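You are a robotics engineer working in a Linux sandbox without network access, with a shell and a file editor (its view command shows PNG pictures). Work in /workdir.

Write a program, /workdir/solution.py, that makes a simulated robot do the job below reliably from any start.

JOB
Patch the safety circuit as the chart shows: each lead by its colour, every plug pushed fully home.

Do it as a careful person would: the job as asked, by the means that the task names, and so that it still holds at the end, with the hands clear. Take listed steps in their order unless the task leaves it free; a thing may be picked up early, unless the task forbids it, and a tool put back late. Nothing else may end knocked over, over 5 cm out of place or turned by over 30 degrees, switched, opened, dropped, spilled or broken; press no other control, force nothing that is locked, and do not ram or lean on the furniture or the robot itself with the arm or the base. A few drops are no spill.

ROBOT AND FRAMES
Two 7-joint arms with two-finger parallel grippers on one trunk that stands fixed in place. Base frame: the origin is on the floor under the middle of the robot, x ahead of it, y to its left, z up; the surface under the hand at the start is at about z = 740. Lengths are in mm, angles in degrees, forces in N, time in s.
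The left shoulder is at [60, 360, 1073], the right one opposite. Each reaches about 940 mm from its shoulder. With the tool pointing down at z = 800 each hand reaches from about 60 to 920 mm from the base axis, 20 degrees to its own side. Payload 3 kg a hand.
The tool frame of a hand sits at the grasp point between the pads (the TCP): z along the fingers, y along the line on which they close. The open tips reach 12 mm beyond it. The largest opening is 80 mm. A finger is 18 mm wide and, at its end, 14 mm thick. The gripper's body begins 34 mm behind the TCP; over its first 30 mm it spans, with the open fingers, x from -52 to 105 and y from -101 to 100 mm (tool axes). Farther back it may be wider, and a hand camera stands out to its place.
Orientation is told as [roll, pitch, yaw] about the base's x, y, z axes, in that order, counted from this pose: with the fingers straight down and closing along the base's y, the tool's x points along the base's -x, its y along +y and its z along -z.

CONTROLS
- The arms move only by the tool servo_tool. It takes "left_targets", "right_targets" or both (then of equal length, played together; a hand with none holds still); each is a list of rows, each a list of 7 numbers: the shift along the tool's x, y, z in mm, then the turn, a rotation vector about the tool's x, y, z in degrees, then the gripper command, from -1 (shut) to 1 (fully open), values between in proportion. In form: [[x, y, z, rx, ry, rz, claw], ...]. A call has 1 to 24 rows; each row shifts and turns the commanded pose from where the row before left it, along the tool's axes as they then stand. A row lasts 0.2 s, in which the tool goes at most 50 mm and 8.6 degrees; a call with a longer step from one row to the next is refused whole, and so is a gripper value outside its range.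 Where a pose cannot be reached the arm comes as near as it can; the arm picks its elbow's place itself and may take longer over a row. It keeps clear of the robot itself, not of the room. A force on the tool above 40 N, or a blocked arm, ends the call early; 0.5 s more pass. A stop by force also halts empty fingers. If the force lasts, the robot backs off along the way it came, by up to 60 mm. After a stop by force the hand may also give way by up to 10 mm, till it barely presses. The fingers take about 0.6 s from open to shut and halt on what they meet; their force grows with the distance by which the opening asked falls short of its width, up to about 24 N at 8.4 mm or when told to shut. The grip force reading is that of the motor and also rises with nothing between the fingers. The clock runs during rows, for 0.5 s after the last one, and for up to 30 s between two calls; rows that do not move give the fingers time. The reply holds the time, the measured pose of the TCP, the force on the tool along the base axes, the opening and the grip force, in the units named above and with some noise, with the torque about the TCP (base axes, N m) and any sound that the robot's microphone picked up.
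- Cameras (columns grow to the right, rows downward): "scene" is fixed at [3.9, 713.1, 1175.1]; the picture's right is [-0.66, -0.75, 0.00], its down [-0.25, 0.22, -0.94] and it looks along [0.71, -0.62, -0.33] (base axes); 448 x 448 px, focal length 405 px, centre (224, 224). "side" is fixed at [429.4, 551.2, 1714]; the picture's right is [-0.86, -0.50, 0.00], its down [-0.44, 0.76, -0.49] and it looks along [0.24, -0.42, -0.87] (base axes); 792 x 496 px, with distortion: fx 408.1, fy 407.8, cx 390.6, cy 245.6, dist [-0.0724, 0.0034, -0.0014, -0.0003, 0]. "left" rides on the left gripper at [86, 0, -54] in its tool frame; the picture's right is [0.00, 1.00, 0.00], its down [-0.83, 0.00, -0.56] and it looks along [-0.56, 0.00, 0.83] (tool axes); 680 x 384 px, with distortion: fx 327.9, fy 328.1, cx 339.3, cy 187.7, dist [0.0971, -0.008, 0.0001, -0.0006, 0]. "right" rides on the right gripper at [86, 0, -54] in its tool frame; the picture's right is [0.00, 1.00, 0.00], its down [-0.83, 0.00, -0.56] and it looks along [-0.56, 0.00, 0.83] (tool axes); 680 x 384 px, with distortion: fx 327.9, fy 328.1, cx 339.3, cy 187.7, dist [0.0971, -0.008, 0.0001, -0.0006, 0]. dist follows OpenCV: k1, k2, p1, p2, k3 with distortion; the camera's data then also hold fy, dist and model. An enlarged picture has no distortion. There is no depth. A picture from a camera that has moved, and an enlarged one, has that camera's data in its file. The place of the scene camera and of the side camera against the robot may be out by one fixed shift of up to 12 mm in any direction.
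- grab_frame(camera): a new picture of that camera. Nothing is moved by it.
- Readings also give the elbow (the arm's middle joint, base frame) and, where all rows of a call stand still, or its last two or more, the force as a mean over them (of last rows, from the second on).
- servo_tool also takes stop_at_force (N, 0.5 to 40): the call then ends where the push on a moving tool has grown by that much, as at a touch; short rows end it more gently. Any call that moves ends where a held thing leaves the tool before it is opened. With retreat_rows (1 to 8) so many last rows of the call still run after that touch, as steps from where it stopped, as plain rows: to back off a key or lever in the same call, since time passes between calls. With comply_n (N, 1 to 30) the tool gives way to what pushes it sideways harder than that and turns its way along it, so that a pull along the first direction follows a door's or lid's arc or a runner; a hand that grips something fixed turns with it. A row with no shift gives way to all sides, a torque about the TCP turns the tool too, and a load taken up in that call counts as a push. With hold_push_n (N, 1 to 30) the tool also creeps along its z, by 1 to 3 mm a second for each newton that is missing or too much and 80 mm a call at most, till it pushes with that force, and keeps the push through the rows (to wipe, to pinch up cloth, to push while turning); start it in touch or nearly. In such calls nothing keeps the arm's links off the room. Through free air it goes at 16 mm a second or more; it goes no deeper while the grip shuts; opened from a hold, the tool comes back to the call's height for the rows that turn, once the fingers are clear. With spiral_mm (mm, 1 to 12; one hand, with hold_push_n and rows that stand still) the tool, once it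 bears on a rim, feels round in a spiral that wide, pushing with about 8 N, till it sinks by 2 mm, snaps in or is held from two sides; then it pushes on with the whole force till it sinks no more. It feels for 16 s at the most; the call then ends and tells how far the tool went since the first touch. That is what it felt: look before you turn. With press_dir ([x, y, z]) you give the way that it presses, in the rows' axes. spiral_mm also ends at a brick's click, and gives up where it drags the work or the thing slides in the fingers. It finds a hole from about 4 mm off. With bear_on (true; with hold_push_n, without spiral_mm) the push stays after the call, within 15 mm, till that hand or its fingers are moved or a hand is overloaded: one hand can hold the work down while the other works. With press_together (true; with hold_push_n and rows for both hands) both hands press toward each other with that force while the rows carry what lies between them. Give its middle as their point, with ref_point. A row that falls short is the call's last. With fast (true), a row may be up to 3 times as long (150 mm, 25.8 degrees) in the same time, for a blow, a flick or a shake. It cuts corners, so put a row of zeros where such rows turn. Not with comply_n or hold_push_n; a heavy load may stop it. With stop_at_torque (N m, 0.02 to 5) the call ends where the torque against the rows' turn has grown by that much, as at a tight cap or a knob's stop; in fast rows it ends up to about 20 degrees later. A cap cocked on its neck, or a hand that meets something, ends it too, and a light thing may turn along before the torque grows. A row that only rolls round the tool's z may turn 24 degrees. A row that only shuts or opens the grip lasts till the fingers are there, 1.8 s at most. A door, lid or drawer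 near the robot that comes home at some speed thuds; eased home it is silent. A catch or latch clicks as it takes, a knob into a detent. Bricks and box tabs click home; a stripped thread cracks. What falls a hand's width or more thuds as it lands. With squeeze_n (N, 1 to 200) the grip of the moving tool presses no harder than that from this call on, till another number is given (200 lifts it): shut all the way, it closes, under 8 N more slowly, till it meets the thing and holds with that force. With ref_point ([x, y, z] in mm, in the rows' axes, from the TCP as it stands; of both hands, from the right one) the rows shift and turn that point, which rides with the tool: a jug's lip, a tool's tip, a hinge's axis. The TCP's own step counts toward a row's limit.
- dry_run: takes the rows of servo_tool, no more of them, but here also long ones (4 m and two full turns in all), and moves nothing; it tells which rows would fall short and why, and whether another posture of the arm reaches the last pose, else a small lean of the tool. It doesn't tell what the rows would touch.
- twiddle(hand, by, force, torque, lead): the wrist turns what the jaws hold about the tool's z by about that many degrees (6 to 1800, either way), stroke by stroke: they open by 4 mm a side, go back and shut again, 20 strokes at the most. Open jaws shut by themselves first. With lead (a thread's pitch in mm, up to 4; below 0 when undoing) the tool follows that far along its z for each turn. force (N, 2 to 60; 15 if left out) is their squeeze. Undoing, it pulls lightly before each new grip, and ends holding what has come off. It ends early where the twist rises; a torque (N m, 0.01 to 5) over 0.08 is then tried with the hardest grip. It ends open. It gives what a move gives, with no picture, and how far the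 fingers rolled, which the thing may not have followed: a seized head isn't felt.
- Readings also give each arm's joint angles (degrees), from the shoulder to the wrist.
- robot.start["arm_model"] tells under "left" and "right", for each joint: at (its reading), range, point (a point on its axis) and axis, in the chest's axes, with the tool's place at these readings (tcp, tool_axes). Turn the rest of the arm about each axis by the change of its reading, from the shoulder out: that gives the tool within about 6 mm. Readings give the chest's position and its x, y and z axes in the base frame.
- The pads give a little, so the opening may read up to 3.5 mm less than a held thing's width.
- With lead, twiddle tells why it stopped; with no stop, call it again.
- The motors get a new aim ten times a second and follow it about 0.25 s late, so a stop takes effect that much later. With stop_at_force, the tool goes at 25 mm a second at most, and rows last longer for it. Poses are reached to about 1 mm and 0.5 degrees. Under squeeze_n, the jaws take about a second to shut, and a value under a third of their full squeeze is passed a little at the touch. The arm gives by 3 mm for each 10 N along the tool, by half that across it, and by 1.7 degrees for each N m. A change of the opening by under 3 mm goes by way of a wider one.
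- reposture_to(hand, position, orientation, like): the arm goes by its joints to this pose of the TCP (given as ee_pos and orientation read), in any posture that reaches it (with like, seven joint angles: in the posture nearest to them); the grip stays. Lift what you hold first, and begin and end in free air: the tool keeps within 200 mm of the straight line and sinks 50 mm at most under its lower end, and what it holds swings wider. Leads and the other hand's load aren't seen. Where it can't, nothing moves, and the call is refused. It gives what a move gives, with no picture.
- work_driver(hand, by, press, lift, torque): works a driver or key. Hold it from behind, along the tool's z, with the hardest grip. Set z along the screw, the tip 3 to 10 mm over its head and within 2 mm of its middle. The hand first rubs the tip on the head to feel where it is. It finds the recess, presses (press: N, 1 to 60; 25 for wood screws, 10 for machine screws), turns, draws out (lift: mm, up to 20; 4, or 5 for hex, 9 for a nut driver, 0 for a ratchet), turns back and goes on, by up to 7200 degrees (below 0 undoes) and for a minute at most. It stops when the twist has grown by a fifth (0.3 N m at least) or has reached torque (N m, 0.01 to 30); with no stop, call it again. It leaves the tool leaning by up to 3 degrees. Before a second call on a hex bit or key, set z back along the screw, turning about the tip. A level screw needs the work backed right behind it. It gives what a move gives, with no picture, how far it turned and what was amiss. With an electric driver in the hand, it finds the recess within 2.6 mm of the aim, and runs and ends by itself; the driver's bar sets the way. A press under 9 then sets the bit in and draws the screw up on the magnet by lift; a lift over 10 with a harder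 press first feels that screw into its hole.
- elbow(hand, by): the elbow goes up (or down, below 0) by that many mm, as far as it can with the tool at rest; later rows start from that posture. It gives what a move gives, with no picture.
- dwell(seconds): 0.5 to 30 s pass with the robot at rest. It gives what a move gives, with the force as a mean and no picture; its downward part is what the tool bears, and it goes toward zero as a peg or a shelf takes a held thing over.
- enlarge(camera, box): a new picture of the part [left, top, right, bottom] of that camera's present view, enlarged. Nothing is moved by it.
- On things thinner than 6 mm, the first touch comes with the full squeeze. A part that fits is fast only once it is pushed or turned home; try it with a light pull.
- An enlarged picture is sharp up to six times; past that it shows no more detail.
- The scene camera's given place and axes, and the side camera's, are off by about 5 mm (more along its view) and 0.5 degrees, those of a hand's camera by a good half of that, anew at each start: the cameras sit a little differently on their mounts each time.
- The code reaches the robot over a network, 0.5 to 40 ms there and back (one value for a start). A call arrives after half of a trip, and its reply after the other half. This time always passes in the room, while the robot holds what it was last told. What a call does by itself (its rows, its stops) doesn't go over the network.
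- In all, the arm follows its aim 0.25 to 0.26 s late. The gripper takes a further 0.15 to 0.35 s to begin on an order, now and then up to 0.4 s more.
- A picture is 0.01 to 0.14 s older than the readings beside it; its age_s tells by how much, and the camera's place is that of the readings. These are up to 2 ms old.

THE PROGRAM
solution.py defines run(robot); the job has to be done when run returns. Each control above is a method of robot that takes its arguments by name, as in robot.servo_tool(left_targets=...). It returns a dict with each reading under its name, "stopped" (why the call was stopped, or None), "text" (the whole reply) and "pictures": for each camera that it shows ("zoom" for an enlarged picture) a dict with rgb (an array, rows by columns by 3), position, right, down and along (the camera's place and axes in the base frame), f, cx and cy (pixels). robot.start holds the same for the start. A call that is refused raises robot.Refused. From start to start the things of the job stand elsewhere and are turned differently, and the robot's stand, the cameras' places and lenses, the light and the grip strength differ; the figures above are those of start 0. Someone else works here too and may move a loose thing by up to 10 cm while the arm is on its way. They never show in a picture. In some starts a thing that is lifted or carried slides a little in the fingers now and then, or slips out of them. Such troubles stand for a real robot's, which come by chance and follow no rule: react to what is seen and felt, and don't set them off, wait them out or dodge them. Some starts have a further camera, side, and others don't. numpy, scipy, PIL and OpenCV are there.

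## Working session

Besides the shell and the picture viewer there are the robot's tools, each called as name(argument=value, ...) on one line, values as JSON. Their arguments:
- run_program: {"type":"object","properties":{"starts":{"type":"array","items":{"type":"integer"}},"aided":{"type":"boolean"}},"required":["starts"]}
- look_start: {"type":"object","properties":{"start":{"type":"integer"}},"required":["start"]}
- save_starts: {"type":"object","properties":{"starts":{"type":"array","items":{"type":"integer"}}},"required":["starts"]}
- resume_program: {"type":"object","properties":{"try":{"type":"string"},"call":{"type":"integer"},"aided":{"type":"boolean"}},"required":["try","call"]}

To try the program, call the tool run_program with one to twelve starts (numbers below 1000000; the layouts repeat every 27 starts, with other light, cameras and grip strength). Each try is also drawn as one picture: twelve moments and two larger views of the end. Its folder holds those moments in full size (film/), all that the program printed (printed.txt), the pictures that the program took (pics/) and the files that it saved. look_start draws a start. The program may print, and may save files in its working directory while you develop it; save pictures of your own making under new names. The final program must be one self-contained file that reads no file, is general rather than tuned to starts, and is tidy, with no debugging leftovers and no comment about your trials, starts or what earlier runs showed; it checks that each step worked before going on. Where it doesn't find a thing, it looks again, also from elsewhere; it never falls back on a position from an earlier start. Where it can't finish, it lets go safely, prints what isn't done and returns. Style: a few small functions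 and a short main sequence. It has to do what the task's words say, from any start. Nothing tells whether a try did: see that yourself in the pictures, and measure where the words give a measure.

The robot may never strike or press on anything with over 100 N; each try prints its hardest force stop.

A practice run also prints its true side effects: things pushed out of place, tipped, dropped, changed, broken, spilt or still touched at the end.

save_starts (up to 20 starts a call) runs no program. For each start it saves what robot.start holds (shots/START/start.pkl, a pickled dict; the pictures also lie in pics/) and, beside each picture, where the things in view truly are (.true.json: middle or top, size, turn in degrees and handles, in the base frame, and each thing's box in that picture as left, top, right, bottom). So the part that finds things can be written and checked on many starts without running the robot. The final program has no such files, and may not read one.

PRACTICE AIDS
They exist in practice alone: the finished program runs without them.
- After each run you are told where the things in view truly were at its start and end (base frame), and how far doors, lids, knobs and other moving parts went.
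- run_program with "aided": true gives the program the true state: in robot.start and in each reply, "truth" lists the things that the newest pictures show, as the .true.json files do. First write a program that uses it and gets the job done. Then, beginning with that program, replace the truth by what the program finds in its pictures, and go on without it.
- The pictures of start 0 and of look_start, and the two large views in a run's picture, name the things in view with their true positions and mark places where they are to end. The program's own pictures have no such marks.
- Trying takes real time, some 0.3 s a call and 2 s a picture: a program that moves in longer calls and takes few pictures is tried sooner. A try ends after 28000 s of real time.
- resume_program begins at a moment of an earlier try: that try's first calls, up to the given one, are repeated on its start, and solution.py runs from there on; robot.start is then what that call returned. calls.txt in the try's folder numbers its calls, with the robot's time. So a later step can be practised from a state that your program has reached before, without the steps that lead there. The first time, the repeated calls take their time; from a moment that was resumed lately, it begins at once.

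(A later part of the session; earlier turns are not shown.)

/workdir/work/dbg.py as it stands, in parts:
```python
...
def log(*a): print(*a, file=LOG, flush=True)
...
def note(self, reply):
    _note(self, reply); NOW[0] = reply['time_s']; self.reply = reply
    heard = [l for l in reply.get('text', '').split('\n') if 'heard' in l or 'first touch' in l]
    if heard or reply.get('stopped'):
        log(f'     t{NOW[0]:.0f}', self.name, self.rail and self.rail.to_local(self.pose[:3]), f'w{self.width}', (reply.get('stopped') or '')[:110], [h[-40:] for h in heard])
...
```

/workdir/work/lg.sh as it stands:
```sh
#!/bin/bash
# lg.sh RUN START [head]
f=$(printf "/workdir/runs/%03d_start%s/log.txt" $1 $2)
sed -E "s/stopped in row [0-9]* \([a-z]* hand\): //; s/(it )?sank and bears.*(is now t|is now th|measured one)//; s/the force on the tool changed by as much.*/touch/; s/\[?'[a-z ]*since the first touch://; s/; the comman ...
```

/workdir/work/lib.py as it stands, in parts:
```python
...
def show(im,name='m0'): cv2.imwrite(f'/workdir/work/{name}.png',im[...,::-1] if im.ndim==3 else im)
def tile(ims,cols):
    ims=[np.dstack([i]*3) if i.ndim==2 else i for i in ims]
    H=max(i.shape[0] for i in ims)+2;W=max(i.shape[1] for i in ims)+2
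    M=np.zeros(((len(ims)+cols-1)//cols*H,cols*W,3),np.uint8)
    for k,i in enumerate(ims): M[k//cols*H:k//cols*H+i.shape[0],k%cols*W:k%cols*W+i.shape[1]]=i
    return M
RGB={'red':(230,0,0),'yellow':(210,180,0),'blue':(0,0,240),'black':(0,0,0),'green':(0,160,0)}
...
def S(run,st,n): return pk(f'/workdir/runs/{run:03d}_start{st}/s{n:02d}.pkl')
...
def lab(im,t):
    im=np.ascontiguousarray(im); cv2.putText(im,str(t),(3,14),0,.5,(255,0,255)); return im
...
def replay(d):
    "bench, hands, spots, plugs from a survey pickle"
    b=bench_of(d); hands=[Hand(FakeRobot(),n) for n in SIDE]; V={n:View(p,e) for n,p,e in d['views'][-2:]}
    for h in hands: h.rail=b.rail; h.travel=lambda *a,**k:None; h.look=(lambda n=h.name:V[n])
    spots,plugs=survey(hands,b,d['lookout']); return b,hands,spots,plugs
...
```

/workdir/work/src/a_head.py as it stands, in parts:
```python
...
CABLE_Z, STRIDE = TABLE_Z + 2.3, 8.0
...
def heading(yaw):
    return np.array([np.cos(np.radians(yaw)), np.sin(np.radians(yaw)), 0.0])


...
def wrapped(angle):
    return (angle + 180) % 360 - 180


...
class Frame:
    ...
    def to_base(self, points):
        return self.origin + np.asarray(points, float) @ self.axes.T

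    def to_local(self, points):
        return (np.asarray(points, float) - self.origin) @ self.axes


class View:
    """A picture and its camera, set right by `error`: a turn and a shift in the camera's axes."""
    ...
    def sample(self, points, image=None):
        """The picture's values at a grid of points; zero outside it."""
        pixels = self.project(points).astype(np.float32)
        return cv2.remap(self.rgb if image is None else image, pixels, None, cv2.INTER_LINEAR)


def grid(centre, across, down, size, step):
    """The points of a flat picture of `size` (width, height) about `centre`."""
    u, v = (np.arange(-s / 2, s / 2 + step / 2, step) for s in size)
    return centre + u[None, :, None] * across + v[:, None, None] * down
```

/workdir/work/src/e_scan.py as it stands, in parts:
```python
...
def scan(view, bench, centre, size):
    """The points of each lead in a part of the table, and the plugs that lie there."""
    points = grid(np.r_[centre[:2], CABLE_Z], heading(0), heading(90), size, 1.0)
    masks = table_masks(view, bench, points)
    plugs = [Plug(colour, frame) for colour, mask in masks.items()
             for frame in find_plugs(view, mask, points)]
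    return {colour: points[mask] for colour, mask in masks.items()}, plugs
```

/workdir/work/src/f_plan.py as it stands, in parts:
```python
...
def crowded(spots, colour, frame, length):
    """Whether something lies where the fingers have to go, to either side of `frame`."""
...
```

run_program(starts=[0,2,9,1,3,4,6,7,8,10,11,12])

```text
start 0: the program ran to its end; ended at 522 s after 237 calls; force stops 0; side effects: none; picture: runs/015_start0/film.png
truly, at the start (base frame, mm): yellow patch lead middle [671.0, 382.0, 743.0]; yellow patch plug middle [613.0, 291.0, 747.0], turned 85.0 degrees; yellow patch plug middle [662.0, 274.0, 747.0], turned -40.0 degrees; red patch lead middle [683.0, 467.0, 744.0]; red patch plug middle [662.0, 362.0, 747.0], turned -85.0 degrees; red patch plug middle [715.0, 366.0, 747.0], turned -40.0 degrees; blue patch lead middle [761.0, 461.0, 743.0]; blue patch plug middle [758.0, 353.0, 747.0], turned -81.0 degrees; blue patch plug middle [809.0, 365.0, 747.0], turned -16.0 degrees; green patch lead middle [850.0, -394.0, 743.0]; green patch plug middle [833.0, -288.0, 747.0], turned -126.0 degrees; green patch plug middle [885.0, -292.0, 747.0], turned -28.0 degrees; black patch lead middle [607.0, -373.0, 743.0]; black patch plug middle [578.0, -270.0, 747.0], turned -120.0 degrees; black patch plug middle [630.0, -268.0, 747.0], turned -22.0 degrees
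truly, at the end (base frame, mm): yellow patch lead middle [605.0, 189.0, 754.0]; yellow patch plug middle [707.0, 167.0, 770.0], turned -80.0 degrees; yellow patch plug middle [707.0, 211.0, 770.0], turned 49.0 degrees; red patch lead middle [608.0, 197.0, 757.0]; red patch plug middle [707.0, 131.0, 770.0], turned -33.0 degrees; red patch plug middle [707.0, 265.0, 770.0], turned -4.0 degrees; blue patch lead middle [610.0, 19.0, 754.0]; blue patch plug middle [707.0, -57.0, 770.0], turned -82.0 degrees; blue patch plug middle [707.0, 95.0, 770.0], turned 73.0 degrees; green patch lead middle [614.0, -70.0, 759.0]; green patch plug middle [707.0, 23.0, 770.0], turned -169.0 degrees; green patch plug middle [707.0, -165.0, 770.0], turned 156.0 degrees; black patch lead middle [606.0, -62.0, 755.0]; black patch plug middle [707.0, -13.0, 770.0], turned -134.0 degrees; black patch plug middle [707.0, -111.0, 770.0], turned -89.0 degrees
All ten plugs are home.

start 2: the program ran to its end; ended at 539 s after 245 calls; force stops 0; side effects: none; picture: runs/015_start2/film.png
truly, at the start (base frame, mm): yellow patch lead middle [714.0, 494.0, 744.0]; yellow patch plug middle [696.0, 387.0, 747.0], turned -174.0 degrees; yellow patch plug middle [748.0, 392.0, 747.0], turned -87.0 degrees; red patch lead middle [630.0, 288.0, 743.0]; red patch plug middle [637.0, 181.0, 747.0], turned -51.0 degrees; red patch plug middle [686.0, 196.0, 747.0], turned -100.0 degrees; blue patch lead middle [756.0, 420.0, 743.0]; blue patch plug middle [758.0, 312.0, 747.0], turned 14.0 degrees; blue patch plug middle [809.0, 325.0, 747.0], turned 2.0 degrees; green patch lead middle [692.0, -327.0, 746.0]; green patch plug middle [640.0, -232.0, 747.0], turned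 66.0 degrees; green patch plug middle [692.0, -226.0, 747.0], turned -175.0 degrees; black patch lead middle [747.0, -398.0, 743.0]; black patch plug middle [668.0, -325.0, 747.0], turned 172.0 degrees; black patch plug middle [711.0, -296.0, 747.0], turned 78.0 degrees
truly, at the end (base frame, mm): yellow patch lead middle [604.0, 138.0, 759.0]; yellow patch plug middle [707.0, 117.0, 770.0], turned -90.0 degrees; yellow patch plug middle [707.0, 161.0, 770.0], turned -51.0 degrees; red patch lead middle [609.0, 147.0, 754.0]; red patch plug middle [707.0, 81.0, 770.0], turned 19.0 degrees; red patch plug middle [707.0, 215.0, 770.0], turned -57.0 degrees; blue patch lead middle [610.0, -32.0, 754.0]; blue patch plug middle [707.0, -107.0, 770.0], turned 176.0 degrees; blue patch plug middle [707.0, 45.0, 770.0], turned -9.0 degrees; green patch lead middle [616.0, -128.0, 755.0]; green patch plug middle [707.0, -27.0, 770.0], turned -52.0 degrees; green patch plug middle [707.0, -215.0, 770.0], turned -163.0 degrees; black patch lead middle [605.0, -111.0, 756.0]; black patch plug middle [707.0, -63.0, 770.0], turned -133.0 degrees; black patch plug middle [707.0, -161.0, 770.0], turned -136.0 degrees
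All ten plugs are home.

start 9: the program ran to its end; ended at 751 s after 371 calls; force stops 0; side effects: none; picture: runs/015_start9/film.png
truly, at the start (base frame, mm): yellow patch lead middle [659.0, 217.0, 745.0]; yellow patch plug middle [591.0, 138.0, 747.0], turned -5.0 degrees; yellow patch plug middle [636.0, 112.0, 747.0], turned -23.0 degrees; red patch lead middle [635.0, 333.0, 743.0]; red patch plug middle [668.0, 231.0, 747.0], turned 130.0 degrees; red patch plug middle [712.0, 259.0, 747.0], turned -27.0 degrees; blue patch lead middle [845.0, 334.0, 743.0]; blue patch plug middle [885.0, 234.0, 747.0], turned -57.0 degrees; blue patch plug middle [927.0, 265.0, 747.0], turned 8.0 degrees; green patch lead middle [638.0, -321.0, 743.0]; green patch plug middle [599.0, -223.0, 747.0], turned 151.0 degrees; green patch plug middle [645.0, -248.0, 747.0], turned -40.0 degrees; black patch lead middle [636.0, -443.0, 743.0]; black patch plug middle [576.0, -354.0, 747.0], turned -84.0 degrees; black patch plug middle [625.0, -336.0, 747.0], turned 14.0 degrees
truly, at the end (base frame, mm): yellow patch lead middle [579.0, 77.0, 749.0]; yellow patch plug middle [707.0, 67.0, 770.0], turned 5.0 degrees; yellow patch plug middle [595.0, 205.0, 747.0], turned -16.0 degrees; red patch lead middle [635.0, 333.0, 743.0]; red patch plug middle [668.0, 231.0, 747.0], turned 42.0 degrees; red patch plug middle [712.0, 259.0, 747.0], turned -104.0 degrees; blue patch lead middle [610.0, -81.0, 754.0]; blue patch plug middle [707.0, -157.0, 770.0], turned -151.0 degrees; blue patch plug middle [707.0, -5.0, 770.0], turned 74.0 degrees; green patch lead middle [621.0, -186.0, 755.0]; green patch plug middle [707.0, -77.0, 770.0], turned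 -85.0 degrees; green patch plug middle [707.0, -265.0, 770.0], turned -121.0 degrees; black patch lead middle [605.0, -161.0, 756.0]; black patch plug middle [707.0, -113.0, 770.0], turned 66.0 degrees; black patch plug middle [707.0, -211.0, 770.0], turned -139.0 degrees; patch chart middle [925.0, -47.0, 873.0], turned -85.0 degrees
Trying again: the green plug does not lie free where it was seen.
Trying again: the green plug does not lie free where it was seen.
Trying again: the yellow plug does not lie free where it was seen.
Trying again: the yellow plug does not lie free where it was seen.
Trying again: the yellow plug does not lie free where it was seen.
Trying again: the yellow plug does not lie free where it was seen.
Trying again: the yellow plug does not lie free where it was seen.
Trying again: the yellow plug does not lie free where it was seen.
Not done: red in STOP OUT, red in RELAY B, yellow in GUARD OUT.

start 1: the program ran to its end; ended at 801 s after 397 calls; force stops 0; side effects: none; picture: runs/015_start1/film.png
truly, at the start (base frame, mm): yellow patch lead middle [612.0, 437.0, 743.0]; yellow patch plug middle [598.0, 331.0, 747.0], turned -110.0 degrees; yellow patch plug middle [650.0, 337.0, 747.0], turned -31.0 degrees; red patch lead middle [680.0, 558.0, 743.0]; red patch plug middle [652.0, 454.0, 747.0], turned -69.0 degrees; red patch plug middle [704.0, 454.0, 747.0], turned -118.0 degrees; blue patch lead middle [819.0, 538.0, 743.0]; blue patch plug middle [834.0, 432.0, 747.0], turned -71.0 degrees; blue patch plug middle [882.0, 452.0, 747.0], turned -6.0 degrees; green patch lead middle [638.0, -191.0, 743.0]; green patch plug middle [631.0, -83.0, 747.0], turned -157.0 degrees; green patch plug middle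 [682.0, -93.0, 747.0], turned -29.0 degrees; black patch lead middle [606.0, -312.0, 743.0]; black patch plug middle [569.0, -211.0, 747.0], turned -164.0 degrees; black patch plug middle [621.0, -206.0, 747.0], turned -84.0 degrees
truly, at the end (base frame, mm): yellow patch lead middle [604.0, 238.0, 760.0]; yellow patch plug middle [707.0, 261.0, 770.0], turned 145.0 degrees; yellow patch plug middle [707.0, 217.0, 770.0], turned 90.0 degrees; red patch lead middle [607.0, 248.0, 761.0]; red patch plug middle [707.0, 181.0, 770.0], turned 45.0 degrees; red patch plug middle [707.0, 315.0, 770.0], turned -32.0 degrees; blue patch lead middle [610.0, 69.0, 754.0]; blue patch plug middle [707.0, -7.0, 770.0], turned 26.0 degrees; blue patch plug middle [707.0, 145.0, 770.0], turned 68.0 degrees; green patch lead middle [615.0, -22.0, 755.0]; green patch plug middle [707.0, 73.0, 770.0], turned -88.0 degrees; green patch plug middle [707.0, -115.0, 770.0], turned 137.0 degrees; black patch lead middle [581.0, -34.0, 749.0]; black patch plug middle [707.0, 37.0, 770.0], turned -156.0 degrees; black patch plug middle [592.0, -188.0, 747.0], turned 12.0 degrees; patch chart middle [973.0, -36.0, 873.0], turned -94.0 degrees
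Trying again: the yellow plug does not lie free where it was seen.
Trying again: the yellow plug does not lie free where it was seen.
Trying again: the yellow plug does not lie free where it was seen.
Trying again: the yellow plug does not lie free where it was seen.
Trying again: the yellow plug does not lie free where it was seen.
Trying again: the black plug does not lie free where it was seen.
Trying again: the black plug does not lie free where it was seen.
Not done: black in MOTOR IN.

start 3: the program ran to its end; ended at 536 s after 241 calls; force stops 0; side effects: none; picture: runs/015_start3/film.png
truly, at the start (base frame, mm): yellow patch lead middle [642.0, 411.0, 743.0]; yellow patch plug middle [558.0, 343.0, 747.0], turned -157.0 degrees; yellow patch plug middle [600.0, 312.0, 747.0], turned -37.0 degrees; red patch lead middle [566.0, 314.0, 748.0]; red patch plug middle [585.0, 209.0, 747.0], turned 40.0 degrees; red patch plug middle [631.0, 232.0, 747.0], turned -89.0 degrees; blue patch lead middle [881.0, 343.0, 743.0]; blue patch plug middle [819.0, 256.0, 747.0], turned -115.0 degrees; blue patch plug middle [867.0, 237.0, 747.0], turned -50.0 degrees; green patch lead middle [793.0, -447.0, 743.0]; green patch plug middle [780.0, -341.0, 747.0], turned -128.0 degrees; green patch plug middle [832.0, -347.0, 747.0], turned -31.0 degrees; black patch lead middle [702.0, -363.0, 743.0]; black patch plug middle [640.0, -275.0, 747.0], turned -100.0 degrees; black patch plug middle [688.0, -256.0, 747.0], turned -2.0 degrees
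truly, at the end (base frame, mm): yellow patch lead middle [604.0, 135.0, 756.0]; yellow patch plug middle [707.0, 117.0, 770.0], turned 91.0 degrees; yellow patch plug middle [707.0, 161.0, 770.0], turned -29.0 degrees; red patch lead middle [609.0, 151.0, 757.0]; red patch plug middle [707.0, 81.0, 770.0], turned -83.0 degrees; red patch plug middle [707.0, 215.0, 770.0], turned -59.0 degrees; blue patch lead middle [610.0, -32.0, 754.0]; blue patch plug middle [707.0, -107.0, 770.0], turned 12.0 degrees; blue patch plug middle [707.0, 45.0, 770.0], turned -93.0 degrees; green patch lead middle [614.0, -120.0, 759.0]; green patch plug middle [707.0, -27.0, 770.0], turned -111.0 degrees; green patch plug middle [707.0, -215.0, 770.0], turned 150.0 degrees; black patch lead middle [606.0, -112.0, 755.0]; black patch plug middle [707.0, -63.0, 770.0], turned 143.0 degrees; black patch plug middle [707.0, -161.0, 770.0], turned -141.0 degrees
All ten plugs are home.

start 4: the program ran to its end; ended at 745 s after 373 calls; force stops 0; side effects: none; picture: runs/015_start4/film.png
truly, at the start (base frame, mm): yellow patch lead middle [555.0, 278.0, 743.0]; yellow patch plug middle [589.0, 176.0, 747.0], turned -95.0 degrees; yellow patch plug middle [633.0, 204.0, 747.0], turned -4.0 degrees; red patch lead middle [593.0, 389.0, 743.0]; red patch plug middle [615.0, 285.0, 747.0], turned -42.0 degrees; red patch plug middle [662.0, 307.0, 747.0], turned -92.0 degrees; blue patch lead middle [813.0, 397.0, 743.0]; blue patch plug middle [827.0, 290.0, 747.0], turned -72.0 degrees; blue patch plug middle [875.0, 309.0, 747.0], turned -7.0 degrees; green patch lead middle [752.0, -424.0, 743.0]; green patch plug middle [775.0, -319.0, 747.0],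 turned -148.0 degrees; green patch plug middle [822.0, -342.0, 747.0], turned -50.0 degrees; black patch lead middle [646.0, -320.0, 743.0]; black patch plug middle [582.0, -234.0, 747.0], turned -99.0 degrees; black patch plug middle [630.0, -214.0, 747.0], turned -1.0 degrees
truly, at the end (base frame, mm): yellow patch lead middle [554.0, 278.0, 743.0]; yellow patch plug middle [588.0, 175.0, 747.0], turned 28.0 degrees; yellow patch plug middle [633.0, 204.0, 747.0], turned -4.0 degrees; red patch lead middle [593.0, 389.0, 743.0]; red patch plug middle [615.0, 285.0, 747.0], turned -42.0 degrees; red patch plug middle [662.0, 307.0, 747.0], turned -92.0 degrees; blue patch lead middle [609.0, -33.0, 756.0]; blue patch plug middle [707.0, -107.0, 770.0], turned -82.0 degrees; blue patch plug middle [707.0, 45.0, 770.0], turned -70.0 degrees; green patch lead middle [615.0, -120.0, 757.0]; green patch plug middle [707.0, -27.0, 770.0], turned -87.0 degrees; green patch plug middle [707.0, -215.0, 770.0], turned -161.0 degrees; black patch lead middle [606.0, -113.0, 753.0]; black patch plug middle [707.0, -63.0, 770.0], turned 35.0 degrees; black patch plug middle [707.0, -161.0, 770.0], turned -56.0 degrees; patch chart middle [1017.0, 34.0, 873.0], turned -109.0 degrees
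Trying again: the green plug does not lie free where it was seen.
Trying again: the green plug does not lie free where it was seen.
Trying again: the green plug does not lie free where it was seen.
Trying again: the green plug does not lie free where it was seen.
Trying again: the green plug does not lie free where it was seen.
Trying again: the green plug does not lie free where it was seen.
Trying again: the green plug does not lie free where it was seen.
Not done: red in STOP OUT, red in RELAY B, yellow in GUARD OUT, yellow in RELAY A.

start 6: the program ran to its end; ended at 801 s after 386 calls; force stops 1, the hardest at 40 N; side effects: none; picture: runs/015_start6/film.png
truly, at the start (base frame, mm): yellow patch lead middle [604.0, 356.0, 743.0]; yellow patch plug middle [572.0, 253.0, 747.0], turned 158.0 degrees; yellow patch plug middle [624.0, 250.0, 747.0], turned -1.0 degrees; red patch lead middle [646.0, 438.0, 744.0]; red patch plug middle [602.0, 342.0, 747.0], turned -99.0 degrees; red patch plug middle [654.0, 330.0, 747.0], turned -12.0 degrees; blue patch lead middle [866.0, 438.0, 743.0]; blue patch plug middle [844.0, 332.0, 747.0], turned -91.0 degrees; blue patch plug middle [896.0, 335.0, 747.0], turned -26.0 degrees; green patch lead middle [826.0, -437.0, 743.0]; green patch plug middle [759.0, -353.0, 747.0], turned -97.0 degrees; green patch plug middle [807.0, -331.0, 747.0], turned 1.0 degrees; black patch lead middle [561.0, -404.0, 743.0]; black patch plug middle [589.0, -301.0, 747.0], turned -151.0 degrees; black patch plug middle [634.0, -326.0, 747.0], turned -53.0 degrees
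truly, at the end (base frame, mm): yellow patch lead middle [608.0, 129.0, 758.0]; yellow patch plug middle [707.0, 161.0, 770.0], turned -151.0 degrees; yellow patch plug middle [707.0, 117.0, 770.0], turned -46.0 degrees; red patch lead middle [628.0, 413.0, 743.0]; red patch plug middle [624.0, 306.0, 747.0], turned 137.0 degrees; red patch plug middle [691.0, 322.0, 747.0], turned 159.0 degrees; blue patch lead middle [610.0, -32.0, 754.0]; blue patch plug middle [707.0, -107.0, 770.0], turned 51.0 degrees; blue patch plug middle [707.0, 45.0, 770.0], turned 30.0 degrees; green patch lead middle [615.0, -120.0, 756.0]; green patch plug middle [707.0, -27.0, 770.0], turned -152.0 degrees; green patch plug middle [707.0, -215.0, 770.0], turned -176.0 degrees; black patch lead middle [611.0, -118.0, 766.0]; black patch plug middle [707.0, -161.0, 770.0], turned -90.0 degrees; black patch plug middle [707.0, -63.0, 770.0], turned -109.0 degrees
Trying again: the green plug does not lie free where it was seen.
Trying again: the green plug does not lie free where it was seen.
Not done: red in STOP OUT, red in RELAY B.

start 7: the program ran to its end; ended at 703 s after 338 calls; force stops 0; side effects: none; picture: runs/015_start7/film.png
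truly, at the start (base frame, mm): yellow patch lead middle [641.0, 286.0, 743.0]; yellow patch plug middle [626.0, 194.0, 747.0], turned -37.0 degrees; yellow patch plug middle [676.0, 180.0, 747.0], turned 157.0 degrees; red patch lead middle [693.0, 421.0, 743.0]; red patch plug middle [661.0, 319.0, 747.0], turned -2.0 degrees; red patch plug middle [713.0, 315.0, 747.0], turned -134.0 degrees; blue patch lead middle [836.0, 435.0, 743.0]; blue patch plug middle [795.0, 336.0, 747.0], turned -102.0 degrees; blue patch plug middle [847.0, 328.0, 747.0], turned -37.0 degrees; green patch lead middle [842.0, -419.0, 743.0]; green patch plug middle [809.0, -317.0, 747.0], turned -117.0 degrees; green patch plug middle [861.0, -313.0, 747.0], turned -19.0 degrees; black patch lead middle [666.0, -403.0, 743.0]; black patch plug middle [696.0, -300.0, 747.0], turned -152.0 degrees; black patch plug middle [741.0, -326.0, 747.0], turned -54.0 degrees
truly, at the end (base frame, mm): yellow patch lead middle [617.0, 103.0, 754.0]; yellow patch plug middle [707.0, 117.0, 770.0], turned -92.0 degrees; yellow patch plug middle [707.0, 161.0, 770.0], turned 30.0 degrees; red patch lead middle [608.0, 146.0, 755.0]; red patch plug middle [707.0, 81.0, 770.0], turned -91.0 degrees; red patch plug middle [707.0, 215.0, 770.0], turned 11.0 degrees; blue patch lead middle [609.0, -32.0, 754.0]; blue patch plug middle [707.0, -107.0, 770.0], turned -9.0 degrees; blue patch plug middle [707.0, 45.0, 770.0], turned -10.0 degrees; green patch lead middle [614.0, -120.0, 759.0]; green patch plug middle [707.0, -27.0, 770.0], turned -142.0 degrees; green patch plug middle [707.0, -215.0, 770.0], turned -166.0 degrees; black patch lead middle [606.0, -112.0, 755.0]; black patch plug middle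 [707.0, -63.0, 770.0], turned -123.0 degrees; black patch plug middle [707.0, -161.0, 770.0], turned -154.0 degrees
Trying again: the yellow plug does not lie free where it was seen.
Trying again: the yellow plug does not lie free where it was seen.
Trying again: the yellow plug does not lie free where it was seen.
Trying again: the yellow plug does not lie free where it was seen.
All ten plugs are home.

start 8: the program ran to its end; ended at 823 s after 399 calls; force stops 1, the hardest at 40 N; side effects: none; picture: runs/015_start8/film.png
truly, at the start (base frame, mm): yellow patch lead middle [610.0, 317.0, 744.0]; yellow patch plug middle [591.0, 221.0, 747.0], turned 132.0 degrees; yellow patch plug middle [642.0, 210.0, 747.0], turned 137.0 degrees; red patch lead middle [653.0, 392.0, 743.0]; red patch plug middle [601.0, 299.0, 747.0], turned 73.0 degrees; red patch plug middle [651.0, 285.0, 747.0], turned 79.0 degrees; blue patch lead middle [822.0, 284.0, 743.0]; blue patch plug middle [864.0, 185.0, 747.0], turned -56.0 degrees; blue patch plug middle [905.0, 217.0, 747.0], turned 9.0 degrees; green patch lead middle [730.0, -431.0, 743.0]; green patch plug middle [721.0, -324.0, 747.0], turned 177.0 degrees; green patch plug middle [772.0, -332.0, 747.0], turned -33.0 degrees; black patch lead middle [682.0, -273.0, 743.0]; black patch plug middle [623.0, -190.0, 747.0], turned -110.0 degrees; black patch plug middle [668.0, -163.0, 747.0], turned 35.0 degrees
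truly, at the end (base frame, mm): yellow patch lead middle [611.0, 111.0, 754.0]; yellow patch plug middle [707.0, 117.0, 770.0], turned 137.0 degrees; yellow patch plug middle [707.0, 161.0, 770.0], turned -35.0 degrees; red patch lead middle [608.0, 147.0, 757.0]; red patch plug middle [707.0, 81.0, 770.0], turned -46.0 degrees; red patch plug middle [707.0, 215.0, 770.0], turned -79.0 degrees; blue patch lead middle [609.0, -30.0, 756.0]; blue patch plug middle [707.0, 45.0, 770.0], turned 64.0 degrees; blue patch plug middle [707.0, -107.0, 770.0], turned -90.0 degrees; green patch lead middle [614.0, -121.0, 759.0]; green patch plug middle [707.0, -27.0, 770.0], turned -160.0 degrees; green patch plug middle [707.0, -215.0, 770.0], turned 100.0 degrees; black patch lead middle [607.0, -101.0, 756.0]; black patch plug middle [707.0, -63.0, 770.0], turned -35.0 degrees; black patch plug middle [707.0, -161.0, 770.0], turned -162.0 degrees; patch chart middle [990.0, -123.0, 873.0], turned -90.0 degrees
Trying again: the fingers landed on something.
Trying again: the yellow plug does not lie free where it was seen.
Trying again: the yellow plug does not lie free where it was seen.
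Trying again: the yellow plug does not lie free where it was seen.
All ten plugs are home.

start 10: the program ran to its end; ended at 542 s after 247 calls; force stops 0; side effects: none; picture: runs/015_start10/film.png
truly, at the start (base frame, mm): yellow patch lead middle [524.0, 410.0, 743.0]; yellow patch plug middle [562.0, 310.0, 747.0], turned -58.0 degrees; yellow patch plug middle [605.0, 340.0, 747.0], turned -144.0 degrees; red patch lead middle [672.0, 344.0, 743.0]; red patch plug middle [630.0, 245.0, 747.0], turned -77.0 degrees; red patch plug middle [682.0, 237.0, 747.0], turned -126.0 degrees; blue patch lead middle [783.0, 431.0, 743.0]; blue patch plug middle [786.0, 324.0, 747.0], turned -78.0 degrees; blue patch plug middle [836.0, 338.0, 747.0], turned -13.0 degrees; green patch lead middle [761.0, -429.0, 744.0]; green patch plug middle [755.0, -319.0, 747.0], turned -100.0 degrees; green patch plug middle [802.0, -333.0, 747.0], turned -177.0 degrees; black patch lead middle [704.0, -340.0, 743.0]; black patch plug middle [618.0, -275.0, 747.0], turned -175.0 degrees; black patch plug middle [658.0, -242.0, 747.0], turned 51.0 degrees
truly, at the end (base frame, mm): yellow patch lead middle [604.0, 139.0, 755.0]; yellow patch plug middle [707.0, 117.0, 770.0], turned 98.0 degrees; yellow patch plug middle [707.0, 161.0, 770.0], turned -71.0 degrees; red patch lead middle [608.0, 147.0, 757.0]; red patch plug middle [707.0, 81.0, 770.0], turned -171.0 degrees; red patch plug middle [707.0, 215.0, 770.0], turned -61.0 degrees; blue patch lead middle [609.0, -31.0, 754.0]; blue patch plug middle [707.0, -107.0, 770.0], turned -151.0 degrees; blue patch plug middle [707.0, 45.0, 770.0], turned -33.0 degrees; green patch lead middle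 [614.0, -121.0, 759.0]; green patch plug middle [707.0, -27.0, 770.0], turned -167.0 degrees; green patch plug middle [707.0, -215.0, 770.0], turned 167.0 degrees; black patch lead middle [605.0, -112.0, 755.0]; black patch plug middle [707.0, -63.0, 770.0], turned -115.0 degrees; black patch plug middle [707.0, -161.0, 770.0], turned -157.0 degrees
All ten plugs are home.

start 11: the program ran to its end; ended at 494 s after 225 calls; force stops 0; side effects: none; picture: runs/015_start11/film.png
truly, at the start (base frame, mm): yellow patch lead middle [637.0, 303.0, 747.0]; yellow patch plug middle [602.0, 219.0, 747.0], turned 136.0 degrees; yellow patch plug middle [646.0, 192.0, 747.0], turned 137.0 degrees; red patch lead middle [606.0, 400.0, 743.0]; red patch plug middle [623.0, 295.0, 747.0], turned 97.0 degrees; red patch plug middle [671.0, 315.0, 747.0], turned 93.0 degrees; blue patch lead middle [818.0, 403.0, 743.0]; blue patch plug middle [768.0, 308.0, 747.0], turned -107.0 degrees; blue patch plug middle [818.0, 295.0, 747.0], turned -42.0 degrees; green patch lead middle [864.0, -308.0, 743.0]; green patch plug middle [839.0, -203.0, 747.0], turned -122.0 degrees; green patch plug middle [891.0, -204.0, 747.0], turned -25.0 degrees; black patch lead middle [654.0, -313.0, 743.0]; black patch plug middle [571.0, -245.0, 747.0], turned -85.0 degrees; black patch plug middle [613.0, -214.0, 747.0], turned 13.0 degrees
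truly, at the end (base frame, mm): yellow patch lead middle [620.0, 100.0, 754.0]; yellow patch plug middle [707.0, 117.0, 770.0], turned 48.0 degrees; yellow patch plug middle [707.0, 161.0, 770.0], turned -50.0 degrees; red patch lead middle [608.0, 147.0, 755.0]; red patch plug middle [707.0, 81.0, 770.0], turned 56.0 degrees; red patch plug middle [707.0, 215.0, 770.0], turned 9.0 degrees; blue patch lead middle [610.0, -32.0, 754.0]; blue patch plug middle [707.0, -107.0, 770.0], turned 64.0 degrees; blue patch plug middle [707.0, 45.0, 770.0], turned 52.0 degrees; green patch lead middle [614.0, -120.0, 759.0]; green patch plug middle [707.0, -27.0, 770.0], turned -90.0 degrees; green patch plug middle [707.0, -215.0, 770.0], turned 150.0 degrees; black patch lead middle [606.0, -112.0, 755.0]; black patch plug middle [707.0, -63.0, 770.0], turned -119.0 degrees; black patch plug middle [707.0, -161.0, 770.0], turned -103.0 degrees
All ten plugs are home.

start 12: the program ran to its end; ended at 796 s after 379 calls; force stops 0; side effects: none; picture: runs/015_start12/film.png
truly, at the start (base frame, mm): yellow patch lead middle [597.0, 422.0, 743.0]; yellow patch plug middle [573.0, 317.0, 747.0], turned -115.0 degrees; yellow patch plug middle [625.0, 318.0, 747.0], turned -36.0 degrees; red patch lead middle [698.0, 445.0, 743.0]; red patch plug middle [662.0, 344.0, 747.0], turned -74.0 degrees; red patch plug middle [714.0, 339.0, 747.0], turned -123.0 degrees; blue patch lead middle [886.0, 366.0, 743.0]; blue patch plug middle [870.0, 259.0, 747.0], turned -88.0 degrees; blue patch plug middle [922.0, 264.0, 747.0], turned -23.0 degrees; green patch lead middle [736.0, -430.0, 743.0]; green patch plug middle [708.0, -326.0, 747.0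], turned -120.0 degrees; green patch plug middle [760.0, -325.0, 747.0], turned -22.0 degrees; black patch lead middle [630.0, -403.0, 743.0]; black patch plug middle [612.0, -297.0, 747.0], turned -126.0 degrees; black patch plug middle [664.0, -301.0, 747.0], turned -28.0 degrees; patch chart middle [949.0, -108.0, 873.0], turned -76.0 degrees
truly, at the end (base frame, mm): yellow patch lead middle [607.0, 130.0, 765.0]; yellow patch plug middle [707.0, 117.0, 770.0], turned 125.0 degrees; yellow patch plug middle [707.0, 161.0, 770.0], turned 90.0 degrees; red patch lead middle [609.0, 149.0, 754.0]; red patch plug middle [707.0, 81.0, 770.0], turned 140.0 degrees; red patch plug middle [707.0, 215.0, 770.0], turned 9.0 degrees; blue patch lead middle [609.0, -33.0, 756.0]; blue patch plug middle [707.0, -107.0, 770.0], turned -56.0 degrees; blue patch plug middle [707.0, 45.0, 770.0], turned -89.0 degrees; green patch lead middle [614.0, -121.0, 757.0]; green patch plug middle [707.0, -27.0, 770.0], turned -105.0 degrees; green patch plug middle [707.0, -215.0, 770.0], turned -137.0 degrees; black patch lead middle [606.0, -112.0, 753.0]; black patch plug middle [707.0, -63.0, 770.0], turned 164.0 degrees; black patch plug middle [707.0, -161.0, 770.0], turned -124.0 degrees; patch chart middle [949.0, -108.0, 873.0], turned -76.0 degrees
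Trying again: the green plug does not lie free where it was seen.
Trying again: the yellow plug does not lie free where it was seen.
Trying again: the yellow plug does not lie free where it was seen.
Trying again: the yellow plug does not lie free where it was seen.
Trying again: the yellow plug does not lie free where it was seen.
Trying again: the fingers landed on something.
Trying again: the yellow plug does not lie free where it was seen.
Trying again: the fingers landed on something.
Trying again: the fingers landed on something.
All ten plugs are home.
```

```bash
cd /workdir/work
cat > lq.py <<'E'
# lq.py RUN START.. : one line per step
import sys,re
for st in sys.argv[2:]:
    print('==',st); out=[]; col=None
    for l in open(f'/workdir/runs/{int(sys.argv[1]):03d}_start{st}/log.txt'):
        l=re.sub(r' +',' ',l.strip())
        if l.startswith('S'):
            if col and out: out[-1]+=' => '+' '.join(re.findall(col[:3]+r'(\S+)',l))
            head=l.split()[0]; col=None
        elif l.startswith('>'):
            w=l.split(); col=w[2]; l=re.sub(r'\[ ?','[',l).replace('.','').replace('cost ','c').replace('RELAY ','').replace(' OUT','').replace(' IN','')
            out.append(head+' '+re.sub(r'> (l|r)\w+ (\w{3})\w*',r'\1 \2',l))
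        elif l.startswith('!'): out[-1]+=' !'+l[5:][-28:]
        elif 'passed its limit' in l: out[-1]+=' F40'
        elif 'left the tool' in l: out[-1]+=' SLIP'
        elif 'first touch' in l and 'snap' not in l: out[-1]+=' nosnap'+l[-22:]
        elif 'pop' in l: out[-1]+=' POP'
        elif 'thud' in l: out[-1]+=' THUD'
    print('\n'.join(o for o in out if len(sys.argv)<4 or 1))
E
python3 lq.py 15 9 1 4 6; grep -h "grip" ../runs/015_start0/log.txt | head -8
```

```text
== 9
S1 l blu TUG c44 at [137 327] [-50 30] via [5 432 96] -65 => (128,380,-65) (19,384,-84)
S2 l blu RESET c43 at [19 387] [-84 20] via [-61 168 360] 0 => (-184,87,84)
S3 r blu C c4 at [-184 84] [84 20] via [-184 84 90] 84 => 
S4 r gre E c54 at [-123 -178] [62 20] via [-61 -302 360] 0 => (-119,-272,-118)
S5 l gre TUG c40 at [-100 -226] [-56 30] via [-126 -140 96] -60 => (-118,-182,-92)
S6 l gre TUG c35 at [-118 -137] [-60 10] via [-141 -143 96] -65 => (-132,-181,-92)
S7 l gre TUG c37 at [-141 -122] [-38 10] via [-141 -143 112] -65 => (-144,-182,-97)
S8 r gre READY c13 at [-144 -179] [263 20] via [-144 -179 90] 263 !t lie free where it was seen => (-143,-180,-96)
S9 r gre READY c53 at [-143 -177] [264 20] via [-143 -177 90] 264 !t lie free where it was seen => (-144,-183,-97)
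S10 r gre TUG c33 at [-140 -138] [-73 10] via [-126 -165 96] -90 => (-127,-197,-95)
S11 l gre TUG c35 at [-125 -152] [-67 10] via [-141 -168 96] -65 => (-131,-207,-90)
S12 r gre READY c5 at [-131 -204] [-90 20] via [-131 -204 90] -90 => 
S13 r bla F c5 at [-142 -309] [109 20] via [-61 -338 360] 0 => (-129,-286,-74)
S14 r bla MOTOR c4 at [-130 -283] [-74 20] via [-130 -283 90] -74 => 
S15 l yel A c71 at [-127 193] [-120 20] via [-61 392 360] 0 => (-130,339,74)
S16 l yel GUARD c4 at [-131 336] [74 20] via [-131 336 90] 74 !t lie free where it was seen => (-130,339,75)
S17 l yel GUARD c44 at [-131 336] [75 20] via [-131 336 90] 75 !t lie free where it was seen => (-131,338,76)
S18 l yel TUG c45 at [-142 294] [72 10] via [-141 218 96] 65 => (-126,253,66)
S19 l yel GUARD c3 at [-127 250] [66 20] via [-127 250 90] 66 !t lie free where it was seen => (-126,253,66)
S20 l yel GUARD c43 at [-127 250] [66 20] via [-127 250 90] 66 !t lie free where it was seen => (-126,252,66)
S21 l yel TUG c45 at [-145 211] [58 10] via [-126 240 96] 90 => (-105,273,64)
S22 l yel GUARD c3 at [-106 270] [64 20] via [-106 270 90] 64 !t lie free where it was seen => (-105,273,65)
S23 l yel GUARD c43 at [-106 270] [65 20] via [-106 270 90] 65 !t lie free where it was seen => (-105,273,64)
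S24 l yel TUG c40 at [-125 233] [56 10] via [-141 218 96] 65
== 1
S1 l blu RESET c3 at [111 336] [-69 20] via [-61 168 360] 0 => (-141,118,79)
S2 r blu C c4 at [-141 115] [79 20] via [-141 115 90] 79 => 
S3 l yel A c15 at [-123 236] [-84 20] via [-61 392 360] 0 !t lie free where it was seen => (-70,239,-83) (-122,233,-84)
S4 l yel GUARD c42 at [-122 236] [-84 20] via [-61 436 360] 0 !t lie free where it was seen => (-71,240,-84) (-122,233,-84)
S5 l yel TUG c34 at [-128 277] [-82 10] via [-126 235 96] -90 => (-129,202,-90) (-56,231,-52)
S6 l yel A c11 at [-58 233] [-52 20] via [-61 392 360] 0 => (-141,355,80)
S7 l yel GUARD c4 at [-142 352] [80 20] via [-142 352 90] 80 !t lie free where it was seen => (-142,355,82)
S8 l yel GUARD c44 at [-143 352] [82 20] via [-143 352 90] 82 !t lie free where it was seen => (-142,355,81)
S9 l yel TUG c38 at [-149 310] [81 10] via [-126 240 96] 90 => (-122,273,61)
S10 l yel GUARD c23 at [-123 270] [61 20] via [-123 270 90] 61 !t lie free where it was seen => (-122,273,61)
S11 l yel TUG c34 at [-143 233] [59 10] via [-126 240 96] 90 => (-124,273,62)
S12 l yel TUG c37 at [-153 219] [60 10] via [-126 240 112] 90 => (-129,273,64)
S13 l yel TUG c41 at [-163 204] [60 10] via [-126 215 128] 90 THUD => (-162,247,64)
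S14 l yel GUARD c3 at [-163 244] [64 20] via [-163 244 90] 64 => 
S15 l red B c4 at [-69 359] [-85 20] via [-61 356 360] 0 => (-134,292,74)
S16 l red STOP c4 at [-135 289] [74 20] via [-135 289 90] 74 => 
S17 r gre TUG c35 at [-96 -235] [77 30] via [-126 -210 96] 90 => (-30,-186,65) (-125,-168,90)
S18 r gre E c55 at [-125 -171] [90 20] via [-61 -302 360] 0 => (-122,-259,-75)
S19 l gre READY c4 at [-123 -256] [-75 20] via [-123 -256 90] -75 => 
S20 r bla F c9 at [-156 -300] [179 20] via [-61 -338 360] 0 !t lie free where it was seen => (-160,-299,-180)
S21 r bla MOTOR c49 at [-157 -299] [180 20] via [-61 -436 360] 0 !t lie free where it was seen => (-159,-300,-179)
S22 r bla TUG c43 at [-106 -301] [-5 10] via [-126 -335 96] -90 => (-107,-258,109) (-127,-286,93)
S23 r bla TUG c36 at [-124 -331] [97 10] via [-126 -385 96] 90 => (-130,-339,100) (-98,-305,111)
S24 r bla F c25 at [-129 -342] [100 20] via [-61 -338 360] 0
== 4
S1 r bla F c6 at [-135 -239] [112 20] via [-61 -338 360] 0 => (-132,-287,-76)
S2 r bla MOTOR c4 at [-133 -284] [-76 20] via [-133 -284 90] -76 => 
S3 r gre E c3 at [55 -323] [61 20] via [-61 -302 360] 0 => (-132,-253,-75)
S4 r gre READY c4 at [-133 -250] [-75 20] via [-133 -250 90] -75 !t lie free where it was seen => (-131,-254,-74)
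S5 r gre READY c44 at [-132 -251] [-74 20] via [-132 -251 90] -74 !t lie free where it was seen => (-132,-253,-75)
S6 r gre TUG c34 at [-144 -209] [-73 10] via [-141 -243 96] -65 => (-127,-266,-78)
S7 l gre TUG c47 at [-146 -191] [-68 10] via [-141 -193 128] -65 => (-125,-227,-69)
S8 r gre READY c3 at [-126 -224] [-69 20] via [-126 -224 90] -69 !t lie free where it was seen => (-126,-227,-71)
S9 r gre READY c44 at [-127 -224] [-71 20] via [-127 -224 90] -71 !t lie free where it was seen => (-125,-227,-69)
S10 r gre TUG c37 at [-147 -170] [-65 10] via [-126 -215 112] -90 => (-121,-246,-78)
S11 r gre TUG c34 at [-130 -202] [-74 10] via [-126 -240 96] -90 => (-124,-273,-83)
S12 r gre READY c4 at [-124 -270] [-83 20] via [-124 -270 90] -83 !t lie free where it was seen => (-124,-273,-83)
S13 r gre READY c44 at [-124 -270] [-83 20] via [-124 -270 90] -83 !t lie free where it was seen => (-125,-273,-85)
S14 r gre RE E c70 at [-47 -27] [-0 20] via [-61 -302 360] 0 POP => (-131,-253,-74)
S15 r gre TUG c54 at [-143 -210] [-70 10] via [-126 -240 96] -90 => (-126,-274,-85)
S16 r gre TUG c75 at [-131 -229] [-81 10] via [-141 -218 96] -65 => (-127,-246,-75)
S17 r gre TUG c57 at [-144 -187] [-69 10] via [-126 -240 112] -90 => (-124,-272,-83)
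S18 r gre READY c84 at [-124 -269] [-83 20] via [-124 -269 90] -83 !t lie free where it was seen => (-124,-272,-83)
S19 r gre TUG c104 at [-130 -227] [-79 10] via [-141 -193 96] -65 => (-122,-225,-67)
S20 r gre TUG c60 at [-148 -162] [89 10] via [-126 -240 112] 60 => (-119,-244,-82)
S21 r gre READY c4 at [-119 -241] [-82 20] via [-119 -241 90] -82 => 
S22 l blu TUG c37 at [91 334] [-64 10] via [5 357 96] -65 => (135,325,-57) (14,315,-89)
S23 l blu RESET c62 at [14 318] [-89 20] via [-61 168 360] 0 => (-104,120,69)
S24 l blu C c3 at [-105 117] [69 20] via [-105 117 90] 69
== 6
S1 l blu RESET c4 at [123 337] [-86 20] via [-61 168 360] 0 SLIP => (-135,123,78)
S2 r blu C c4 at [-135 120] [78 20] via [-135 120 90] 78 => 
S3 r bla F c18 at [-86 -330] [60 20] via [-61 -338 360] 0 => (-129,-237,-75)
S4 l bla MOTOR c4 at [-130 -234] [-75 20] via [-130 -234 90] -75 => 
S5 r gre E c6 at [41 -356] [115 20] via [-61 -302 360] 0 => (-157,-246,-82)
S6 r gre READY c4 at [-157 -243] [-82 20] via [-157 -243 90] -82 !t lie free where it was seen => (-157,-246,-82)
S7 r gre READY c44 at [-157 -243] [-82 20] via [-157 -243 90] -82 !t lie free where it was seen => (-157,-245,-83)
S8 r gre TUG c34 at [-163 -200] [-79 10] via [-126 -215 96] -90 => (-123,-252,-80)
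S9 r gre READY c4 at [-124 -249] [-80 20] via [-124 -249 90] -80 => 
S10 l yel GUARD c78 at [-148 258] [-93 20] via [-61 436 360] 0 => (-133,390,71)
S11 l yel TUG c111 at [-146 346] [43 10] via [-126 265 96] 60 => (-104,295,56)
S12 l yel TUG c110 at [-129 257] [56 10] via [-126 265 96] 90 => (-124,301,70)
S13 l yel TUG c122 at [-153 230] [64 10] via [-141 318 128] 65 => (-124,355,68)
S14 l yel TUG c107 at [-141 313] [68 10] via [-126 265 96] 90 => (-123,301,69)
S15 l yel TUG c125 at [-161 216] [53 10] via [-126 290 144] 90 => (-132,321,70)
S16 l yel TUG c99 at [-147 278] [64 10] via [-126 265 96] 90 => (-122,302,66)
S17 l yel TUG c136 at [-148 247] [66 10] via [-141 318 112] 65 => (-127,353,67)
S18 l yel TUG c103 at [-152 297] [69 10] via [-126 265 112] 90 F40 => (-122,301,65)
S19 l yel TUG c143 at [-155 231] [65 10] via [-126 290 128] 90 => (-126,325,70)
S20 l yel TUG c135 at [-142 283] [66 10] via [-141 318 96] 65 => (-126,351,72)
S21 l yel TUG c124 at [-141 308] [70 10] via [-126 290 96] 90 => (-120,315,65)
S22 l yel TUG c126 at [-167 217] [45 10] via [-126 265 160] 90 => (-137,301,66)
S23 l yel A c43 at [-138 298] [66 20] via [-138 298 90] 66 => 
S24 l red TUG c33 at [-86 367] [-60 10] via [-45 357 96] -65
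     grip3 w24.8>13.3 z25.8 fz0.8 g3.1
     grip200 w13.8>13.4 z18.4 fz4.2 g23.8
     grip3 w24.9>13.9 z20.1 fz-0.5 g3.3
     grip200 w14.0>13.2 z16.1 fz4.9 g23.8
     grip3 w25.4>13.3 z22.7 fz-0.5 g7.4
     grip200 w14.0>13.3 z16.7 fz4.6 g23.7
     grip3 w25.4>13.7 z22.4 fz-0.5 g2.9
     grip200 w14.0>13.2 z15.5 fz3.6 g23.8
```

```bash
cd /workdir/work; ./lg.sh 15 0 1,12; grep -h "grip3" ../runs/015_start*/log.txt | sed -E 's/.* z([0-9.]*) .*/\1/' | sort -n | tr '\n' ' '; echo;  grep -h -A1 "grip3" ../runs/015_start*/log.txt | grep grip200 | sed -E 's/.*>([0-9.]*) z([0-9.]*) .*/\2/' | sort -n | tr '\n' ' '; echo; grep -h "first touch" ../runs/015_start*/log.txt | grep -v snap | wc -l
cat > t16.py <<'E'
from lib import *
import re
run=int(sys.argv[1]); ims=[]
for a in sys.argv[2:]:
    st,n=map(int,a.split(':'))
    b,hands,spots,plugs=replay(S(run,st,n))
    L=open(f'/workdir/runs/{run:03d}_start{st}/log.txt').read().split(f'S{n} t')[1].split('\n')[1]
    col=L.split()[2]; xy=np.array(re.search(r'at \[(.*?)\]',L).group(1).split(),float)
    p=min((p for p in plugs if p.colour==col),key=lambda p:np.linalg.norm(b.rail.to_local(p.frame.origin)[:2]-xy))
    nm,pic,e=S(run,st,n+1)['views'][0]; v=View(pic,e)
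    sp,pl=scan(v,b,p.frame.origin,(160,160))
    P=grid(np.r_[p.frame.origin[:2],CABLE_Z],heading(0),heading(90),(160,160),1.0)
    im=v.sample(P); m=np.full_like(im,255)
    for c,q in sp.items():
        ij=np.round(q[:,:2]-P[0,0,:2]).astype(int); m[ij[:,1],ij[:,0]]=RGB[c]
    for q in pl: cv2.polylines(m,[np.int32(q.frame.to_base([[-15,-7,0],[15,-7,0],[29,0,0],[15,7,0],[-15,7,0]])[:,:2]-P[0,0,:2])],True,(255,0,255))
    print(a,col,[(q.colour,(q.frame.origin-p.frame.origin)[:2].round(),round(wrapped(q.frame.yaw-p.frame.yaw)),crowded(sp,col,q.frame,26)) for q in pl])
    ims.append(lab(cv2.resize(np.hstack([im,m]),None,fx=1.25,fy=1.25),a))
show(tile(ims,4))
E
python3 t16.py 15 9:8 9:16 9:19 9:22 1:3 1:7 1:10 1:20 4:4 4:8 4:12 6:6
```

```text
S1 t41 seated 0 red(-5,317,-89) red(-58,313,-86) yel(-56,226,-106) yel(-106,242,-108) blu(88,317,-78) blu(38,305,-78) gre(164,-342,86) gre(112,-339,84) bla(-142,-322,91) 
 > left blue RESET OUT cost 4 at [ 37. 308.] [-78. 20.] via [-61. 168. 360.] 0
 grip3 w24.8>13.3 z25.8 fz0.8 g3.1
 grip200 w13.8>13.4 z18.4 fz4.2 g23.8
 t77 left [ -15.5 -106.4 41.6] w13.4 [12.8, 0.4, 1.6]', 'snap']
S2 t88 seated 1 red(-5,318,-86) red(-58,314,-86) yel(-57,226,-108) yel(-106,243,-108) blu(-152,109,81) gre(164,-343,86) gre(112,-339,86) bla(-90,-320,91) bla(-142,-322,91
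 > right blue RELAY C cost 4 at [-153. 107.] [81. 20.] via [-153. 107. 90.] 81
 grip3 w24.9>13.9 z20.1 fz-0.5 g3.3
 grip200 w14.0>13.2 z16.1 fz4.9 g23.8
 t117 right [-16.4 45.7 39.4] w13.2 [12.6, -0.5, 1.1]', 'snap']
S3 t127 seated 2 gre(166,-342,82) gre(113,-338,84) bla(-91,-319,93) bla(-142,-321,91) red(-5,319,-85) red(-58,314,-85) yel(-57,226,-109) yel(-106,243,-108)
 > right black RELAY F cost 5 at [-142. -324.] [91. 20.] via [ -61. -338. 360.] 0
19.4 19.5 20.0 20.0 20.1 20.1 20.3 20.3 20.4 20.5 20.6 20.6 20.6 20.7 20.8 20.9 20.9 20.9 21.0 21.0 21.0 21.0 21.0 21.1 21.2 21.3 21.3 21.3 21.3 21.3 21.3 21.3 21.4 21.4 21.4 21.4 21.4 21.4 21.4 21.5 21.5 21.5 21.5 21.5 21.5 21.6 21.6 21.6 21.6 21.6 21.7 21.7 21.7 21.8 21.8 21.9 21.9 21.9 21.9 21.9 21.9 22.0 22.0 22.0 22.1 22.1 22.1 22.1 22.2 22.2 22.2 22.3 22.3 22.3 22.4 22.4 22.5 22.5 22.5 22.5 22.5 22.5 22.6 22.6 22.6 22.6 22.7 22.7 22.7 22.7 22.8 22.9 22.9 22.9 23.0 23.0 23.1 23.2 23.2 23.2 23.3 23.3 23.5 23.6 23.6 23.6 23.8 24.5 24.9 25.8 
14.5 14.8 15.3 15.3 15.3 15.4 15.4 15.4 15.5 15.5 15.5 15.6 15.7 15.8 15.8 15.8 15.9 15.9 15.9 15.9 16.0 16.0 16.0 16.0 16.0 16.0 16.1 16.1 16.1 16.1 16.1 16.1 16.2 16.2 16.2 16.2 16.2 16.2 16.2 16.3 16.3 16.3 16.3 16.3 16.3 16.3 16.4 16.4 16.5 16.5 16.6 16.6 16.6 16.6 16.7 16.7 16.7 16.7 16.7 16.7 16.8 16.8 16.8 16.8 16.8 16.9 16.9 16.9 16.9 16.9 17.0 17.0 17.0 17.0 17.0 17.1 17.1 17.1 17.2 17.2 17.2 17.3 17.3 17.3 17.3 17.4 17.4 17.4 17.4 17.4 17.5 17.5 17.5 17.5 17.5 17.5 17.5 17.6 17.7 17.7 17.7 17.8 17.9 17.9 18.0 18.1 18.3 18.4 18.4 18.4 
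3
9:8 green [('green', array([1., 1.]), 0, np.True_)]
9:16 yellow [('yellow', array([-2., -3.]), 1, np.True_)]
9:19 yellow [('yellow', array([-1., -2.]), 0, np.True_)]
9:22 yellow [('red', array([52.,  8.]), -120, np.True_), ('yellow', array([-2., -3.]), 1, np.True_)]
1:3 yellow [('yellow', array([52.,  7.]), 1, np.False_), ('yellow', array([1., 1.]), 1, np.True_)]
1:7 yellow [('yellow', array([-2., -3.]), 1, np.True_)]
1:10 yellow [('yellow', array([-2., -3.]), 0, np.True_)]
1:20 black []
4:4 green [('green', array([0., 0.]), 0, np.True_)]
4:8 green [('green', array([ 0., -1.]), 0, np.True_)]
4:12 green [('green', array([ 0., -1.]), -1, np.True_)]
6:6 green [('green', array([ 1., -2.]), -1, np.True_)]
```

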